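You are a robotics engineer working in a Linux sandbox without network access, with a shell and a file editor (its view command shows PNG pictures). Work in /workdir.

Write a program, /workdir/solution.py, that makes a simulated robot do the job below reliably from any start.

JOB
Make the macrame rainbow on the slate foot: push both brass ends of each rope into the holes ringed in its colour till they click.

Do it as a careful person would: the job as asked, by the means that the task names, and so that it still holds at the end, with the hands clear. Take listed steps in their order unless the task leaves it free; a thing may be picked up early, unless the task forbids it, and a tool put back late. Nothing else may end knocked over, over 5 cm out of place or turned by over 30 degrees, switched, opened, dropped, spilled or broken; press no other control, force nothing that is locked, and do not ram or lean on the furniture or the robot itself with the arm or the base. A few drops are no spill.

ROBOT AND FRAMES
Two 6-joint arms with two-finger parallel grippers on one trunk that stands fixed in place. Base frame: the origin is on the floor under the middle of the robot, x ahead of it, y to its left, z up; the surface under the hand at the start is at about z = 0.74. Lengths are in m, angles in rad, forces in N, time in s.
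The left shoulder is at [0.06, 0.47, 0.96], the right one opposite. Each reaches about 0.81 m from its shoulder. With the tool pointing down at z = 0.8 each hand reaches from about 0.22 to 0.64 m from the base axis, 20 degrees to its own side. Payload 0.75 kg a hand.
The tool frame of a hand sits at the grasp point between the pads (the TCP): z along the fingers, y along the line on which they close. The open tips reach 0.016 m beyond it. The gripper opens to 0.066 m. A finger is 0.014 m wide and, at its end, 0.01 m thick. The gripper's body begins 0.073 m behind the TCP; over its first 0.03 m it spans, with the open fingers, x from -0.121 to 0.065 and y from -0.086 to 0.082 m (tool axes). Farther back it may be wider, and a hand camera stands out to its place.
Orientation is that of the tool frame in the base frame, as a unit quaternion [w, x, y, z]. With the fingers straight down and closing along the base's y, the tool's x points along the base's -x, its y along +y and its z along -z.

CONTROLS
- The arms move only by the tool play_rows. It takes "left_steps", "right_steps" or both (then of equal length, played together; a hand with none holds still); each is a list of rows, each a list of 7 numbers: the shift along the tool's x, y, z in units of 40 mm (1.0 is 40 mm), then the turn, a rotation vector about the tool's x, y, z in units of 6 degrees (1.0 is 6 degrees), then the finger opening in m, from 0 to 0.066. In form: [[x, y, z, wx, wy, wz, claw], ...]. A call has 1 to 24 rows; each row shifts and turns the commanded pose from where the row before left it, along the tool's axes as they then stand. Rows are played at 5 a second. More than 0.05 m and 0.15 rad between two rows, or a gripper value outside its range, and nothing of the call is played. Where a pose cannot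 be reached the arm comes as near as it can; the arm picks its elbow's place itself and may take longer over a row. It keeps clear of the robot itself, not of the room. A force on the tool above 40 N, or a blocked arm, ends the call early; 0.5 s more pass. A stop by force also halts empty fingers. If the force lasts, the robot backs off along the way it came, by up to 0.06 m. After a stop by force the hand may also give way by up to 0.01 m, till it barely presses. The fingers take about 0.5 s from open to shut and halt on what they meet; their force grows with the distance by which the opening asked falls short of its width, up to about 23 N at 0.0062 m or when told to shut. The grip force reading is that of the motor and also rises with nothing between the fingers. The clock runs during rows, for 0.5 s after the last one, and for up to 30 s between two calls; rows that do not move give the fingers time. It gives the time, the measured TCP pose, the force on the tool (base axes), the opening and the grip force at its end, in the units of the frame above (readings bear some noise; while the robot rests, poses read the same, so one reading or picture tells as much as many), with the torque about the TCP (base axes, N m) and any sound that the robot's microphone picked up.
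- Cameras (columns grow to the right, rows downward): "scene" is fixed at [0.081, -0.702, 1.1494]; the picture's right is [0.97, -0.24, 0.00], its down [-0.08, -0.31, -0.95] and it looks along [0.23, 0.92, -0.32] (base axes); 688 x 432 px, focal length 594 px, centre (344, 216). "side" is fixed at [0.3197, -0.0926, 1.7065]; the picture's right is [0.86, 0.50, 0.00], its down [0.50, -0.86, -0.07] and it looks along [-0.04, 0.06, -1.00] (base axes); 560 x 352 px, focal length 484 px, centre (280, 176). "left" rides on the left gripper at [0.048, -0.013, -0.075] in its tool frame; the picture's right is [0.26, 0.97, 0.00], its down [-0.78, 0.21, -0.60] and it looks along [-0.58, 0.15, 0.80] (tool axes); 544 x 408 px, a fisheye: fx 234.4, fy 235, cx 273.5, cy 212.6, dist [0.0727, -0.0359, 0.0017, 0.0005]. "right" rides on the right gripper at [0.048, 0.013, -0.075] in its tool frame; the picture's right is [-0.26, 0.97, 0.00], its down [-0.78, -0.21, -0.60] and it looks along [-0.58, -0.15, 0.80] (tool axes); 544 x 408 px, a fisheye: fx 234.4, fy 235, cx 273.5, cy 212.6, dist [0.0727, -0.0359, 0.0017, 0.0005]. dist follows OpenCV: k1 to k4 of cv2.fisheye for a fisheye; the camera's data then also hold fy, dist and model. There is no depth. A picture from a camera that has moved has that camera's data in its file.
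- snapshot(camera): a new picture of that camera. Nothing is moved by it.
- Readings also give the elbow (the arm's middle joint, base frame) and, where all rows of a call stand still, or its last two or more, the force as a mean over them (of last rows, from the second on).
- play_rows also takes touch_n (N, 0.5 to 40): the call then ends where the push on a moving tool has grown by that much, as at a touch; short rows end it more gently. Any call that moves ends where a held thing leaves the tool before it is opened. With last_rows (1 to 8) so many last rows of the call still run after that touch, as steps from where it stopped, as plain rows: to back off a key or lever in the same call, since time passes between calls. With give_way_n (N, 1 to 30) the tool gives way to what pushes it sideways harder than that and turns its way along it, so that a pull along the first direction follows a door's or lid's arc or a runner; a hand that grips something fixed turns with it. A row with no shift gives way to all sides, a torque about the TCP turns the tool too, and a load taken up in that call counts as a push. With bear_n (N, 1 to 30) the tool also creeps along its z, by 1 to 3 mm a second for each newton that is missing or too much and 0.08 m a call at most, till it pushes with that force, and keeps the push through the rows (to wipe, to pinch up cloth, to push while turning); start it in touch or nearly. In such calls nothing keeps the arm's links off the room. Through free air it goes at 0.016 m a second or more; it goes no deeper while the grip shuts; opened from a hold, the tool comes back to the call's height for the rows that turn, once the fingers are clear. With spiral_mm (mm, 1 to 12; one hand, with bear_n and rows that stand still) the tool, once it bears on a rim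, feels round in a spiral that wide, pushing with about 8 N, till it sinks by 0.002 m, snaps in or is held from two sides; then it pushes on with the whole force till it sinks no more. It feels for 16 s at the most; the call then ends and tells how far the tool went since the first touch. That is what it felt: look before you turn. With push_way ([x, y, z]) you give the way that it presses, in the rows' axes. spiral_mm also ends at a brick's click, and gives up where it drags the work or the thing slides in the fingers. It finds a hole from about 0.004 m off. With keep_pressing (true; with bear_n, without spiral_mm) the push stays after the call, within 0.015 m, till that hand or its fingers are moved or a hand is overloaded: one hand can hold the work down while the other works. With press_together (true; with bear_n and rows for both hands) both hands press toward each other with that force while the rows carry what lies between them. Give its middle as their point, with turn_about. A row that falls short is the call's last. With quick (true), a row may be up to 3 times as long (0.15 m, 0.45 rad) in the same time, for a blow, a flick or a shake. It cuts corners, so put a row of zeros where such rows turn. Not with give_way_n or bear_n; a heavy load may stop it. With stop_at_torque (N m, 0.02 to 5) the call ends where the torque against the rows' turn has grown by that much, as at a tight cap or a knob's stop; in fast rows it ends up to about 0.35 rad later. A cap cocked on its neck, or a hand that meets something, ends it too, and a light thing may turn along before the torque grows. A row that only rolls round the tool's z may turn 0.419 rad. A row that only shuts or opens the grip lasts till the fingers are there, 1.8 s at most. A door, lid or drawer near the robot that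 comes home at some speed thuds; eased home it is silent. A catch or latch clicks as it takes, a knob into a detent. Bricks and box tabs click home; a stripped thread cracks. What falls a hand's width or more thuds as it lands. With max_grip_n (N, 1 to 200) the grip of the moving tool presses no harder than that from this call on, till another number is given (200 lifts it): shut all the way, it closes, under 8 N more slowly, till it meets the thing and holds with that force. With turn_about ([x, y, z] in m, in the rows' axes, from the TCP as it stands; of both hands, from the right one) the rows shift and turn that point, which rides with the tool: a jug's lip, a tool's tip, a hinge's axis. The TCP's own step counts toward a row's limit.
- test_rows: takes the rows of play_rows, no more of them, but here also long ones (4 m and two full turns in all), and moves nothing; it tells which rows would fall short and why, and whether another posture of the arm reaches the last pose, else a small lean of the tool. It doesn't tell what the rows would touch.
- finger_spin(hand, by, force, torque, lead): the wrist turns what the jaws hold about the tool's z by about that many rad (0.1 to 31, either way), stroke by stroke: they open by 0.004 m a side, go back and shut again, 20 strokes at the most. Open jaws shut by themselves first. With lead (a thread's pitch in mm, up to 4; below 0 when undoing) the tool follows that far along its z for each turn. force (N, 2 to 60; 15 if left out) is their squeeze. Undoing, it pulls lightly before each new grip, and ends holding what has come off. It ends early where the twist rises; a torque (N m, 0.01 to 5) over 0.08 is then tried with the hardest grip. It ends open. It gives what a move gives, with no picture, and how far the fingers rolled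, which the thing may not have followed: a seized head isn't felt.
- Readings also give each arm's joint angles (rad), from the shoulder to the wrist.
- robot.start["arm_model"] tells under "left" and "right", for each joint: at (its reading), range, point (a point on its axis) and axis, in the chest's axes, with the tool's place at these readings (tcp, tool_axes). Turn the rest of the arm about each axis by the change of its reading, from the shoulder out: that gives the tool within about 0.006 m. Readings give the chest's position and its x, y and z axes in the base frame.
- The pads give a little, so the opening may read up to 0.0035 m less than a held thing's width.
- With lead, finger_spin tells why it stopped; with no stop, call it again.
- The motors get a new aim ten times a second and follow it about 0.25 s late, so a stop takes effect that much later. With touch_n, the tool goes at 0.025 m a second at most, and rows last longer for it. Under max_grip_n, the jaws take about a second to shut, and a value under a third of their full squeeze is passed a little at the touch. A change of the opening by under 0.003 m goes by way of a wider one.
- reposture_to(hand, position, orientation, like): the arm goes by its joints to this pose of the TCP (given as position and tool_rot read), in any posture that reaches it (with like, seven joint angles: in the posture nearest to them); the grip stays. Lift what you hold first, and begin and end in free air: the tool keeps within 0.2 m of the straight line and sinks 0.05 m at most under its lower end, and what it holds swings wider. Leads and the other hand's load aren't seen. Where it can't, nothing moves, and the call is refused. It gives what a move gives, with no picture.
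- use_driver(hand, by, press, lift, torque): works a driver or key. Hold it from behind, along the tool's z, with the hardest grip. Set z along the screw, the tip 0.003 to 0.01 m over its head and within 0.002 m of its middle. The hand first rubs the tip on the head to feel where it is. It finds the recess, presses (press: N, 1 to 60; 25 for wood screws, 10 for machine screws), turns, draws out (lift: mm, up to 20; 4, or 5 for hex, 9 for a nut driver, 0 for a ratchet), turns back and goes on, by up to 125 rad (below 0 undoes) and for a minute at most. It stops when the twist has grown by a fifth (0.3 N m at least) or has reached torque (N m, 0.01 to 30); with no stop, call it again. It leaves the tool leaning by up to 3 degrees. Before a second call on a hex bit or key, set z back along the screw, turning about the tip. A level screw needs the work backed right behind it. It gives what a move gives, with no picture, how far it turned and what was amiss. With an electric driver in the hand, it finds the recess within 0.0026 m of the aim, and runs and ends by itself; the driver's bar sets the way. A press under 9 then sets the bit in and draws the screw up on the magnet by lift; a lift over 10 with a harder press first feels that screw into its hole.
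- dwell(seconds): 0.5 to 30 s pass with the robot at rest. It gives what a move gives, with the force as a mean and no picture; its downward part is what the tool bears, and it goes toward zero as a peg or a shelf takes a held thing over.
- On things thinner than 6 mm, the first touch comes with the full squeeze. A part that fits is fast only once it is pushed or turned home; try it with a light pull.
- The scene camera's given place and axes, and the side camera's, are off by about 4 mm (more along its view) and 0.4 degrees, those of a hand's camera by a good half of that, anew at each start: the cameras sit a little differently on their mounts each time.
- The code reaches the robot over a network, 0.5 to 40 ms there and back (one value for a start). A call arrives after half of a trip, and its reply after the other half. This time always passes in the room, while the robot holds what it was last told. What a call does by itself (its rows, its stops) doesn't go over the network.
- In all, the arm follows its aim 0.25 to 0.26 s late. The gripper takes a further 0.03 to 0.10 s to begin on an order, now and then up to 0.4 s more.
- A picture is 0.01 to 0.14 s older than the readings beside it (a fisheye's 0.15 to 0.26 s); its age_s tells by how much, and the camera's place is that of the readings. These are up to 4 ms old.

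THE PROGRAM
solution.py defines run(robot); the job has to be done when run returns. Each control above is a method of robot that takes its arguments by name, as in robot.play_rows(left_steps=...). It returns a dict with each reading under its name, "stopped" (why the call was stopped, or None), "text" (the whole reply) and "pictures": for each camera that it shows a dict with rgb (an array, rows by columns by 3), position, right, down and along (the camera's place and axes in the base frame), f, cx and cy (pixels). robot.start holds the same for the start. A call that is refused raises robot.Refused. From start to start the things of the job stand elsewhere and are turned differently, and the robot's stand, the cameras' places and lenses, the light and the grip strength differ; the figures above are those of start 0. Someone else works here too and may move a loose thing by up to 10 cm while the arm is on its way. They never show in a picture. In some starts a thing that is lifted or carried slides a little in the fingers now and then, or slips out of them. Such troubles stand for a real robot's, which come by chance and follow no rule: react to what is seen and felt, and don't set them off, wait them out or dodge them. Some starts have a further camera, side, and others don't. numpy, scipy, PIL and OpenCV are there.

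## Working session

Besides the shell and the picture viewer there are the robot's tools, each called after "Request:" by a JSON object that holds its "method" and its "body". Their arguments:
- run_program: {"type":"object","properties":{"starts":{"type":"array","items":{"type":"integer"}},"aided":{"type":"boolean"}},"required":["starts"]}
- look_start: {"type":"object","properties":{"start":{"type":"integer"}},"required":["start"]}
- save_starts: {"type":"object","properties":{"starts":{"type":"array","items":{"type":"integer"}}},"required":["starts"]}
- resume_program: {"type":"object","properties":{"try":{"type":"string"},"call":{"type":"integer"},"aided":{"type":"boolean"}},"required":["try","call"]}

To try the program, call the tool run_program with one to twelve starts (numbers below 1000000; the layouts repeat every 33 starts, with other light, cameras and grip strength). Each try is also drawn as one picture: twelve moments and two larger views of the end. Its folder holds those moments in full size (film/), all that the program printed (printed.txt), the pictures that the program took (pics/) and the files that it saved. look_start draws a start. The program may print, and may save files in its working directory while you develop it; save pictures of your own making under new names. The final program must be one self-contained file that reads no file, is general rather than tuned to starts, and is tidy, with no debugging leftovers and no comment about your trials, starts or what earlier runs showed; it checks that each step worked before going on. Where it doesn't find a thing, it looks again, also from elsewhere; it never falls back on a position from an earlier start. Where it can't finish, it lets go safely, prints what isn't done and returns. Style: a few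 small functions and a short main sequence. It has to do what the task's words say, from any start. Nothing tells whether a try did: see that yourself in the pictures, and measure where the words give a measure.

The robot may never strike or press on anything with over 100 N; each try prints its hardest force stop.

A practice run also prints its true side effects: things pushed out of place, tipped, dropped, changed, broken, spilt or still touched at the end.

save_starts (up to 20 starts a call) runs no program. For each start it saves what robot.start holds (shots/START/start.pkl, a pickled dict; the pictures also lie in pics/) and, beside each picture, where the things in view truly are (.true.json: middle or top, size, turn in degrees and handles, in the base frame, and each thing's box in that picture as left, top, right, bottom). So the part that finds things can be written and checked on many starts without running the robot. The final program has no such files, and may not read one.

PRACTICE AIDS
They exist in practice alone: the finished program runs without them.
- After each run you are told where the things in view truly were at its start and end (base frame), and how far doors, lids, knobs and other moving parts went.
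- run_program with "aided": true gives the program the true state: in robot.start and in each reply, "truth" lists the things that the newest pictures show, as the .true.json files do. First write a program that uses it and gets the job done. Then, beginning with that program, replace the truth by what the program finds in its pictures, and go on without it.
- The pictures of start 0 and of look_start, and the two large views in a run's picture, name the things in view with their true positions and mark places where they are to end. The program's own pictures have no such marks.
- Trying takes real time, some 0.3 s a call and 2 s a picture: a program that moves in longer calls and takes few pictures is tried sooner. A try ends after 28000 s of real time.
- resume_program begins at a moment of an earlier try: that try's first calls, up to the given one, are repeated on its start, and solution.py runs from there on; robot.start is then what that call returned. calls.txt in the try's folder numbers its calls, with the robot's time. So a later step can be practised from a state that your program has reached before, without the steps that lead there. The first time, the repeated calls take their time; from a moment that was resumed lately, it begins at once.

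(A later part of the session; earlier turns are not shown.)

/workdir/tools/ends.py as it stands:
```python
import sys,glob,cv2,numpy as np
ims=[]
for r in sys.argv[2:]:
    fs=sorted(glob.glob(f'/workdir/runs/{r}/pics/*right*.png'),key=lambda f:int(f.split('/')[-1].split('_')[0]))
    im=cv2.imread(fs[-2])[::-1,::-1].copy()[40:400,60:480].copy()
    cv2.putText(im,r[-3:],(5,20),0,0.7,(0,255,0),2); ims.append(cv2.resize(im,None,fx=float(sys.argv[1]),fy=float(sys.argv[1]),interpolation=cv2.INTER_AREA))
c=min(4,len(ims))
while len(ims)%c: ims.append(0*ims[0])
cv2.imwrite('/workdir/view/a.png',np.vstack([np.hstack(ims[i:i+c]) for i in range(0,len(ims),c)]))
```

```bash
cd /workdir && python tools/ends.py 0.9 073_start836 073_start837 073_start838 073_start839 073_start840 073_start841 073_start842 073_start843 073_start844 073_start853 073_start861 073_start862; ls runs/073_start840 runs/073_start840/film
```

```text
runs/073_start840:
calls.txt
film
film.png
pics
printed.txt
solution.py

runs/073_start840/film:
00_0s.png
01_24s.png
02_71s.png
03_96s.png
04_121s.png
05_169s.png
06_208s.png
07_287s.png
08_357s.png
09_443s.png
10_609s.png
11_673s.png
```

View /workdir/view/a.png

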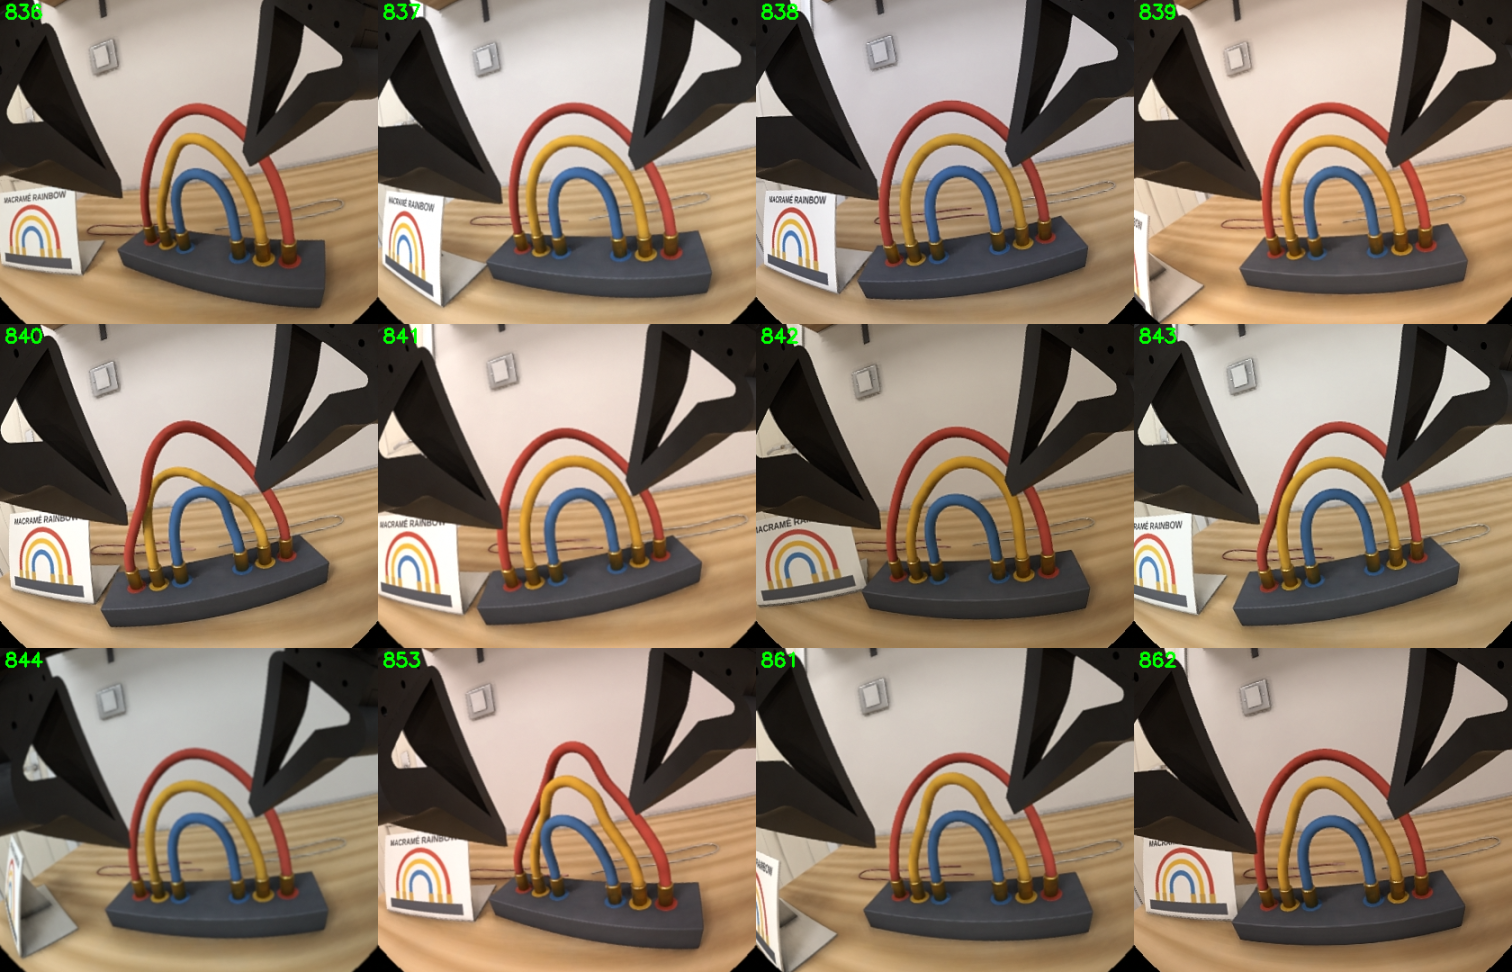

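Request:
{"method": "run_program", "body": {"starts": [845,846,847,848,849,850,851,852,854,855,856,857]}}

```text
start 845: the program ran to its end; ended at 580 s after 493 calls; force stops 0; side effects: none; picture: runs/074_start845/film.png
truly, at the start (base frame, m): blue rope middle [0.44, -0.282, 0.747]; blue rope brass end middle [0.398, -0.234, 0.748], turned 21.0 degrees; blue rope brass end middle [0.435, -0.219, 0.748], turned -156.0 degrees; yellow rope middle [0.405, -0.133, 0.747]; yellow rope brass end middle [0.411, -0.049, 0.748], turned -27.0 degrees; yellow rope brass end middle [0.449, -0.061, 0.748], turned 165.0 degrees; red rope middle [0.294, -0.116, 0.747]; red rope brass end middle [0.291, -0.01, 0.748], turned -7.0 degrees; red rope brass end middle [0.33, -0.017, 0.748], turned 170.0 degrees; rainbow picture card middle [0.49, 0.101, 0.803], turned -72.0 degrees; slate rainbow foot middle [0.558, -0.161, 0.756], turned -89.0 degrees; white cord middle [0.666, -0.338, 0.741]; maroon cord middle [0.666, -0.052, 0.741]
truly, at the end (base frame, m): blue rope middle [0.556, -0.161, 0.838]; blue rope brass end middle [0.556, -0.197, 0.778], turned -3.0 degrees; blue rope brass end middle [0.555, -0.126, 0.778], turned 3.0 degrees; yellow rope middle [0.555, -0.161, 0.858]; yellow rope brass end middle [0.556, -0.225, 0.778], turned -6.0 degrees; yellow rope brass end middle [0.555, -0.098, 0.778], turned 3.0 degrees; red rope middle [0.566, -0.162, 0.876]; red rope brass end middle [0.556, -0.253, 0.778], turned 32.0 degrees; red rope brass end middle [0.555, -0.07, 0.778], turned 0.0 degrees; white cord middle [0.666, -0.338, 0.741]; slate rainbow foot middle [0.556, -0.162, 0.756], turned -90.0 degrees

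start 846: the program ran to its end; ended at 591 s after 493 calls; force stops 0; side effects: none; picture: runs/074_start846/film.png
truly, at the start (base frame, m): blue rope middle [0.332, -0.016, 0.747]; blue rope brass end middle [0.328, 0.048, 0.748], turned -149.0 degrees; blue rope brass end middle [0.361, 0.034, 0.748], turned 159.0 degrees; yellow rope middle [0.262, -0.141, 0.747]; yellow rope brass end middle [0.268, -0.062, 0.748], turned -24.0 degrees; yellow rope brass end middle [0.289, -0.062, 0.748], turned 175.0 degrees; red rope middle [0.214, -0.022, 0.747]; red rope brass end middle [0.202, 0.083, 0.748], turned -2.0 degrees; red rope brass end middle [0.241, 0.081, 0.748], turned 175.0 degrees; rainbow picture card middle [0.447, 0.209, 0.803], turned -97.0 degrees; slate rainbow foot middle [0.473, -0.062, 0.756], turned -76.0 degrees; maroon cord middle [0.616, 0.048, 0.741]; white cord middle [0.616, -0.238, 0.741]
truly, at the end (base frame, m): blue rope middle [0.468, -0.058, 0.836]; blue rope brass end middle [0.478, -0.099, 0.778], turned 13.0 degrees; blue rope brass end middle [0.461, -0.03, 0.778], turned 14.0 degrees; yellow rope middle [0.471, -0.064, 0.858]; yellow rope brass end middle [0.484, -0.127, 0.778], turned 16.0 degrees; yellow rope brass end middle [0.454, -0.003, 0.778], turned 14.0 degrees; red rope middle [0.481, -0.062, 0.876]; red rope brass end middle [0.491, -0.154, 0.778], turned 50.0 degrees; red rope brass end middle [0.448, 0.024, 0.779], turned 11.0 degrees; slate rainbow foot middle [0.469, -0.065, 0.756], turned -76.0 degrees; rainbow picture card middle [0.447, 0.209, 0.803], turned -97.0 degrees

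start 847: the program ran to its end; ended at 631 s after 520 calls; force stops 0; side effects: none; picture: runs/074_start847/film.png
truly, at the start (base frame, m): blue rope middle [0.354, -0.084, 0.747]; blue rope brass end middle [0.337, -0.023, 0.748], turned -4.0 degrees; blue rope brass end middle [0.377, -0.025, 0.748], turned 178.0 degrees; yellow rope middle [0.276, -0.044, 0.747]; yellow rope brass end middle [0.246, 0.037, 0.748], turned -3.0 degrees; yellow rope brass end middle [0.286, 0.037, 0.748], turned -178.0 degrees; red rope middle [0.214, -0.156, 0.747]; red rope brass end middle [0.194, -0.052, 0.748], turned 2.0 degrees; red rope brass end middle [0.234, -0.052, 0.748], turned 180.0 degrees; rainbow picture card middle [0.455, 0.178, 0.803], turned -110.0 degrees; slate rainbow foot middle [0.462, -0.122, 0.756], turned -94.0 degrees; maroon cord middle [0.616, 0.048, 0.741]; white cord middle [0.616, -0.238, 0.741]
truly, at the end (base frame, m): blue rope middle [0.46, -0.124, 0.838]; blue rope brass end middle [0.456, -0.159, 0.778], turned -11.0 degrees; blue rope brass end middle [0.463, -0.088, 0.778], turned 8.0 degrees; yellow rope middle [0.461, -0.119, 0.858]; yellow rope brass end middle [0.454, -0.187, 0.778], turned -9.0 degrees; yellow rope brass end middle [0.465, -0.06, 0.778], turned 0.0 degrees; red rope middle [0.469, -0.125, 0.877]; red rope brass end middle [0.451, -0.215, 0.779], turned -2.0 degrees; red rope brass end middle [0.468, -0.032, 0.778], turned -26.0 degrees; slate rainbow foot middle [0.459, -0.124, 0.756], turned -95.0 degrees; white cord middle [0.616, -0.238, 0.741]; rainbow picture card middle [0.455, 0.178, 0.803], turned -110.0 degrees

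start 848: the program ran to its end; ended at 736 s after 591 calls; force stops 0; side effects: none; picture: runs/074_start848/film.png
truly, at the start (base frame, m): blue rope middle [0.347, -0.093, 0.747]; blue rope brass end middle [0.361, -0.031, 0.748], turned -33.0 degrees; blue rope brass end middle [0.395, -0.051, 0.748], turned 150.0 degrees; yellow rope middle [0.277, 0.093, 0.747]; yellow rope brass end middle [0.299, 0.177, 0.748], turned -31.0 degrees; yellow rope brass end middle [0.334, 0.158, 0.748], turned 158.0 degrees; red rope middle [0.262, -0.013, 0.751]; red rope brass end middle [0.228, 0.08, 0.748], turned -179.0 degrees; red rope brass end middle [0.27, 0.096, 0.748], turned -165.0 degrees; rainbow picture card middle [0.53, 0.231, 0.803], turned -82.0 degrees; slate rainbow foot middle [0.479, -0.028, 0.756], turned -93.0 degrees; maroon cord middle [0.616, 0.148, 0.741]; white cord middle [0.616, -0.138, 0.741]
truly, at the end (base frame, m): blue rope middle [0.477, -0.029, 0.838]; blue rope brass end middle [0.474, -0.064, 0.778], turned -8.0 degrees; blue rope brass end middle [0.479, 0.007, 0.778], turned 3.0 degrees; yellow rope middle [0.477, -0.029, 0.858]; yellow rope brass end middle [0.472, -0.093, 0.778], turned -7.0 degrees; yellow rope brass end middle [0.48, 0.034, 0.778], turned -2.0 degrees; red rope middle [0.473, -0.025, 0.876]; red rope brass end middle [0.471, -0.12, 0.778], turned -3.0 degrees; red rope brass end middle [0.482, 0.062, 0.778], turned 7.0 degrees; slate rainbow foot middle [0.476, -0.029, 0.756], turned -93.0 degrees; white cord middle [0.616, -0.138, 0.741]; rainbow picture card middle [0.53, 0.231, 0.803], turned -82.0 degrees
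red rope: something is in the fingers' way

start 849: the program ran to its end; ended at 642 s after 525 calls; force stops 0; side effects: none; picture: runs/074_start849/film.png
truly, at the start (base frame, m): blue rope middle [0.341, -0.156, 0.747]; blue rope brass end middle [0.339, -0.092, 0.748], turned -18.0 degrees; blue rope brass end middle [0.377, -0.104, 0.748], turned 164.0 degrees; yellow rope middle [0.322, -0.011, 0.747]; yellow rope brass end middle [0.302, 0.07, 0.748], turned -10.0 degrees; yellow rope brass end middle [0.342, 0.071, 0.748], turned -177.0 degrees; red rope middle [0.259, -0.088, 0.747]; red rope brass end middle [0.199, -0.001, 0.748], turned 25.0 degrees; red rope brass end middle [0.236, 0.015, 0.748], turned -157.0 degrees; rainbow picture card middle [0.452, 0.135, 0.803], turned -68.0 degrees; slate rainbow foot middle [0.462, -0.134, 0.756], turned -88.0 degrees; maroon cord middle [0.616, 0.048, 0.741]; white cord middle [0.616, -0.238, 0.741]
truly, at the end (base frame, m): blue rope middle [0.457, -0.137, 0.838]; blue rope brass end middle [0.457, -0.172, 0.778], turned -2.0 degrees; blue rope brass end middle [0.456, -0.101, 0.778], turned 0.0 degrees; yellow rope middle [0.458, -0.136, 0.858]; yellow rope brass end middle [0.457, -0.2, 0.779], turned 6.0 degrees; yellow rope brass end middle [0.456, -0.073, 0.778], turned -1.0 degrees; red rope middle [0.467, -0.136, 0.877]; red rope brass end middle [0.457, -0.228, 0.779], turned 33.0 degrees; red rope brass end middle [0.456, -0.045, 0.778], turned -2.0 degrees; slate rainbow foot middle [0.456, -0.136, 0.756], turned -90.0 degrees; white cord middle [0.616, -0.238, 0.741]

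start 850: the program ran to its end; ended at 770 s after 626 calls; force stops 0; side effects: none; picture: runs/074_start850/film.png
truly, at the start (base frame, m): blue rope middle [0.341, -0.116, 0.756]; blue rope brass end middle [0.355, -0.052, 0.756], turned -178.0 degrees; blue rope brass end middle [0.4, -0.084, 0.748], turned -168.0 degrees; yellow rope middle [0.339, -0.045, 0.747]; yellow rope brass end middle [0.296, 0.03, 0.748], turned 75.0 degrees; yellow rope brass end middle [0.335, 0.04, 0.748], turned -163.0 degrees; red rope middle [0.265, -0.103, 0.747]; red rope brass end middle [0.201, -0.02, 0.748], turned 32.0 degrees; red rope brass end middle [0.236, 0.0, 0.748], turned -151.0 degrees; rainbow picture card middle [0.478, 0.145, 0.803], turned -103.0 degrees; slate rainbow foot middle [0.504, -0.159, 0.756], turned -68.0 degrees; maroon cord middle [0.616, -0.002, 0.741]
truly, at the end (base frame, m): blue rope middle [0.499, -0.164, 0.838]; blue rope brass end middle [0.51, -0.196, 0.778], turned -5.0 degrees; blue rope brass end middle [0.486, -0.129, 0.778], turned 19.0 degrees; yellow rope middle [0.499, -0.161, 0.858]; yellow rope brass end middle [0.52, -0.222, 0.778], turned 24.0 degrees; yellow rope brass end middle [0.476, -0.102, 0.778], turned 23.0 degrees; red rope middle [0.51, -0.16, 0.876]; red rope brass end middle [0.529, -0.248, 0.778], turned 49.0 degrees; red rope brass end middle [0.467, -0.076, 0.778], turned 19.0 degrees; slate rainbow foot middle [0.498, -0.162, 0.756], turned -70.0 degrees

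start 851: the program ran to its end; ended at 582 s after 484 calls; force stops 0; side effects: none; picture: runs/074_start851/film.png
truly, at the start (base frame, m): blue rope middle [0.348, -0.103, 0.747]; blue rope brass end middle [0.344, -0.04, 0.748], turned -16.0 degrees; blue rope brass end middle [0.383, -0.05, 0.748], turned 166.0 degrees; yellow rope middle [0.291, -0.245, 0.747]; yellow rope brass end middle [0.277, -0.163, 0.753], turned 85.0 degrees; yellow rope brass end middle [0.315, -0.163, 0.748], turned -180.0 degrees; red rope middle [0.258, -0.072, 0.747]; red rope brass end middle [0.188, 0.01, 0.748], turned 34.0 degrees; red rope brass end middle [0.223, 0.029, 0.748], turned -151.0 degrees; rainbow picture card middle [0.407, 0.169, 0.803], turned -111.0 degrees; slate rainbow foot middle [0.493, -0.093, 0.756], turned -91.0 degrees; white cord middle [0.616, -0.238, 0.741]; maroon cord middle [0.616, 0.048, 0.741]
truly, at the end (base frame, m): blue rope middle [0.491, -0.094, 0.838]; blue rope brass end middle [0.489, -0.13, 0.778], turned -2.0 degrees; blue rope brass end middle [0.491, -0.058, 0.778], turned -7.0 degrees; yellow rope middle [0.493, -0.094, 0.858]; yellow rope brass end middle [0.488, -0.157, 0.778], turned -4.0 degrees; yellow rope brass end middle [0.492, -0.03, 0.778], turned -10.0 degrees; red rope middle [0.49, -0.092, 0.877]; red rope brass end middle [0.487, -0.186, 0.778], turned 7.0 degrees; red rope brass end middle [0.493, -0.002, 0.779], turned 22.0 degrees; slate rainbow foot middle [0.49, -0.094, 0.756], turned -92.0 degrees; white cord middle [0.616, -0.238, 0.741]; rainbow picture card middle [0.407, 0.169, 0.803], turned -111.0 degrees; maroon cord middle [0.616, 0.048, 0.741]

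start 852: the program ran to its end; ended at 767 s after 608 calls; force stops 0; side effects: none; picture: runs/074_start852/film.png
truly, at the start (base frame, m): blue rope middle [0.356, -0.067, 0.747]; blue rope brass end middle [0.337, -0.007, 0.748], turned -2.0 degrees; blue rope brass end middle [0.377, -0.007, 0.748], turned -179.0 degrees; yellow rope middle [0.286, -0.111, 0.747]; yellow rope brass end middle [0.265, -0.029, 0.748], turned -147.0 degrees; yellow rope brass end middle [0.305, -0.029, 0.748], turned -177.0 degrees; red rope middle [0.214, -0.058, 0.747]; red rope brass end middle [0.208, 0.046, 0.748], turned -3.0 degrees; red rope brass end middle [0.247, 0.043, 0.748], turned 174.0 degrees; rainbow picture card middle [0.469, 0.17, 0.803], turned -83.0 degrees; slate rainbow foot middle [0.472, -0.118, 0.756], turned -98.0 degrees; maroon cord middle [0.616, 0.048, 0.741]
truly, at the end (base frame, m): blue rope middle [0.468, -0.12, 0.838]; blue rope brass end middle [0.463, -0.155, 0.778], turned -8.0 degrees; blue rope brass end middle [0.474, -0.085, 0.778], turned 23.0 degrees; yellow rope middle [0.471, -0.119, 0.858]; yellow rope brass end middle [0.458, -0.183, 0.778], turned 4.0 degrees; yellow rope brass end middle [0.478, -0.057, 0.778], turned -7.0 degrees; red rope middle [0.462, -0.122, 0.877]; red rope brass end middle [0.454, -0.21, 0.778], turned -33.0 degrees; red rope brass end middle [0.483, -0.029, 0.778], turned -11.0 degrees; slate rainbow foot middle [0.468, -0.12, 0.756], turned -99.0 degrees
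red rope: the fingers closed on nothing, or on the wrong thing

start 854: the program ran to its end; ended at 524 s after 454 calls; force stops 0; side effects: none; picture: runs/074_start854/film.png
truly, at the start (base frame, m): blue rope middle [0.369, -0.199, 0.747]; blue rope brass end middle [0.336, -0.145, 0.748], turned 11.0 degrees; blue rope brass end middle [0.375, -0.136, 0.748], turned -166.0 degrees; yellow rope middle [0.346, -0.008, 0.747]; yellow rope brass end middle [0.341, 0.076, 0.748], turned -19.0 degrees; yellow rope brass end middle [0.38, 0.07, 0.748], turned 173.0 degrees; red rope middle [0.267, -0.098, 0.747]; red rope brass end middle [0.229, 0.001, 0.748], turned 12.0 degrees; red rope brass end middle [0.268, 0.008, 0.748], turned -170.0 degrees; rainbow picture card middle [0.492, 0.151, 0.803], turned -109.0 degrees; slate rainbow foot middle [0.482, -0.137, 0.756], turned -93.0 degrees; maroon cord middle [0.616, 0.048, 0.741]; white cord middle [0.616, -0.238, 0.741]
truly, at the end (base frame, m): blue rope middle [0.477, -0.139, 0.838]; blue rope brass end middle [0.474, -0.174, 0.778], turned -7.0 degrees; blue rope brass end middle [0.481, -0.103, 0.778], turned 12.0 degrees; yellow rope middle [0.479, -0.138, 0.858]; yellow rope brass end middle [0.471, -0.202, 0.778], turned -3.0 degrees; yellow rope brass end middle [0.483, -0.075, 0.778], turned -4.0 degrees; red rope middle [0.49, -0.139, 0.876]; red rope brass end middle [0.469, -0.23, 0.778], turned 27.0 degrees; red rope brass end middle [0.486, -0.048, 0.778], turned -7.0 degrees; slate rainbow foot middle [0.477, -0.139, 0.756], turned -95.0 degrees; white cord middle [0.616, -0.238, 0.741]

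start 855: the program ran to its end; ended at 640 s after 529 calls; force stops 0; side effects: none; picture: runs/074_start855/film.png
truly, at the start (base frame, m): blue rope middle [0.347, -0.029, 0.747]; blue rope brass end middle [0.318, 0.028, 0.748], turned 8.0 degrees; blue rope brass end middle [0.357, 0.034, 0.748], turned -170.0 degrees; yellow rope middle [0.289, -0.111, 0.747]; yellow rope brass end middle [0.265, -0.029, 0.748], turned -57.0 degrees; yellow rope brass end middle [0.305, -0.029, 0.748], turned -177.0 degrees; red rope middle [0.211, -0.079, 0.747]; red rope brass end middle [0.193, 0.024, 0.748], turned 6.0 degrees; red rope brass end middle [0.232, 0.027, 0.748], turned -177.0 degrees; slate rainbow foot middle [0.485, -0.105, 0.756], turned -89.0 degrees; rainbow picture card middle [0.486, 0.152, 0.803], turned -99.0 degrees; white cord middle [0.616, -0.238, 0.741]; maroon cord middle [0.616, 0.048, 0.741]
truly, at the end (base frame, m): blue rope middle [0.483, -0.106, 0.838]; blue rope brass end middle [0.482, -0.142, 0.778], turned -3.0 degrees; blue rope brass end middle [0.483, -0.07, 0.778], turned 2.0 degrees; yellow rope middle [0.483, -0.104, 0.858]; yellow rope brass end middle [0.482, -0.17, 0.778], turned 4.0 degrees; yellow rope brass end middle [0.483, -0.042, 0.778], turned 5.0 degrees; red rope middle [0.496, -0.109, 0.876]; red rope brass end middle [0.482, -0.197, 0.778], turned 35.0 degrees; red rope brass end middle [0.483, -0.014, 0.778], turned 1.0 degrees; slate rainbow foot middle [0.483, -0.106, 0.756], turned -90.0 degrees; white cord middle [0.616, -0.238, 0.741]; rainbow picture card middle [0.486, 0.152, 0.803], turned -99.0 degrees; maroon cord middle [0.616, 0.048, 0.741]

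start 856: the program ran to its end; ended at 650 s after 530 calls; force stops 0; side effects: none; picture: runs/074_start856/film.png
truly, at the start (base frame, m): blue rope middle [0.325, -0.156, 0.747]; blue rope brass end middle [0.309, -0.094, 0.748], turned -178.0 degrees; blue rope brass end middle [0.356, -0.099, 0.748], turned 171.0 degrees; yellow rope middle [0.308, -0.095, 0.751]; yellow rope brass end middle [0.284, -0.013, 0.748], turned 4.0 degrees; yellow rope brass end middle [0.333, -0.011, 0.748], turned -23.0 degrees; red rope middle [0.239, -0.206, 0.747]; red rope brass end middle [0.189, -0.113, 0.748], turned 19.0 degrees; red rope brass end middle [0.227, -0.101, 0.748], turned -163.0 degrees; rainbow picture card middle [0.402, 0.151, 0.803], turned -80.0 degrees; slate rainbow foot middle [0.467, -0.106, 0.756], turned -95.0 degrees; maroon cord middle [0.616, -0.002, 0.741]; white cord middle [0.616, -0.288, 0.741]
truly, at the end (base frame, m): blue rope middle [0.466, -0.107, 0.838]; blue rope brass end middle [0.46, -0.142, 0.778], turned -9.0 degrees; blue rope brass end middle [0.469, -0.071, 0.778], turned -5.0 degrees; yellow rope middle [0.461, -0.109, 0.858]; yellow rope brass end middle [0.457, -0.17, 0.778], turned -6.0 degrees; yellow rope brass end middle [0.472, -0.043, 0.778], turned -2.0 degrees; red rope middle [0.476, -0.107, 0.876]; red rope brass end middle [0.454, -0.197, 0.778], turned 23.0 degrees; red rope brass end middle [0.475, -0.016, 0.778], turned 0.0 degrees; slate rainbow foot middle [0.464, -0.107, 0.756], turned -97.0 degrees; white cord middle [0.616, -0.288, 0.741]; rainbow picture card middle [0.402, 0.151, 0.803], turned -80.0 degrees

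start 857: the program ran to its end; ended at 611 s after 508 calls; force stops 0; side effects: none; picture: runs/074_start857/film.png
truly, at the start (base frame, m): blue rope middle [0.456, -0.195, 0.772]; blue rope brass end middle [0.403, -0.168, 0.752], turned -130.0 degrees; blue rope brass end middle [0.399, -0.213, 0.749], turned -103.0 degrees; yellow rope middle [0.35, -0.037, 0.747]; yellow rope brass end middle [0.304, 0.034, 0.748], turned 15.0 degrees; yellow rope brass end middle [0.342, 0.049, 0.748], turned -158.0 degrees; red rope middle [0.225, -0.094, 0.747]; red rope brass end middle [0.191, 0.006, 0.748], turned 10.0 degrees; red rope brass end middle [0.231, 0.012, 0.748], turned -173.0 degrees; rainbow picture card middle [0.45, 0.206, 0.803], turned -86.0 degrees; slate rainbow foot middle [0.484, -0.066, 0.756], turned -99.0 degrees; maroon cord middle [0.616, 0.048, 0.741]; white cord middle [0.616, -0.238, 0.741]
truly, at the end (base frame, m): blue rope middle [0.479, -0.067, 0.838]; blue rope brass end middle [0.487, -0.032, 0.778], turned -155.0 degrees; blue rope brass end middle [0.474, -0.103, 0.778], turned -162.0 degrees; yellow rope middle [0.482, -0.068, 0.856]; yellow rope brass end middle [0.469, -0.13, 0.778], turned -8.0 degrees; yellow rope brass end middle [0.492, -0.005, 0.778], turned -3.0 degrees; red rope middle [0.492, -0.068, 0.876]; red rope brass end middle [0.465, -0.157, 0.779], turned 24.0 degrees; red rope brass end middle [0.497, 0.023, 0.778], turned 2.0 degrees; slate rainbow foot middle [0.481, -0.067, 0.756], turned -100.0 degrees; white cord middle [0.616, -0.238, 0.741]; rainbow picture card middle [0.45, 0.206, 0.803], turned -86.0 degrees; maroon cord middle [0.616, 0.048, 0.741]
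```

```bash
cd /workdir && python tools/ends.py 0.9 074_start845 074_start846 074_start847 074_start848 074_start849 074_start850 074_start851 074_start852 074_start854 074_start855 074_start856 074_start857; for d in runs/074_*; do echo "== $d"; cat $d/printed.txt; done
```

```text
== runs/074_start845
== runs/074_start846
== runs/074_start847
== runs/074_start848
red rope: something is in the fingers' way
== runs/074_start849
== runs/074_start850
== runs/074_start851
== runs/074_start852
red rope: the fingers closed on nothing, or on the wrong thing
== runs/074_start854
== runs/074_start855
== runs/074_start856
== runs/074_start857
```

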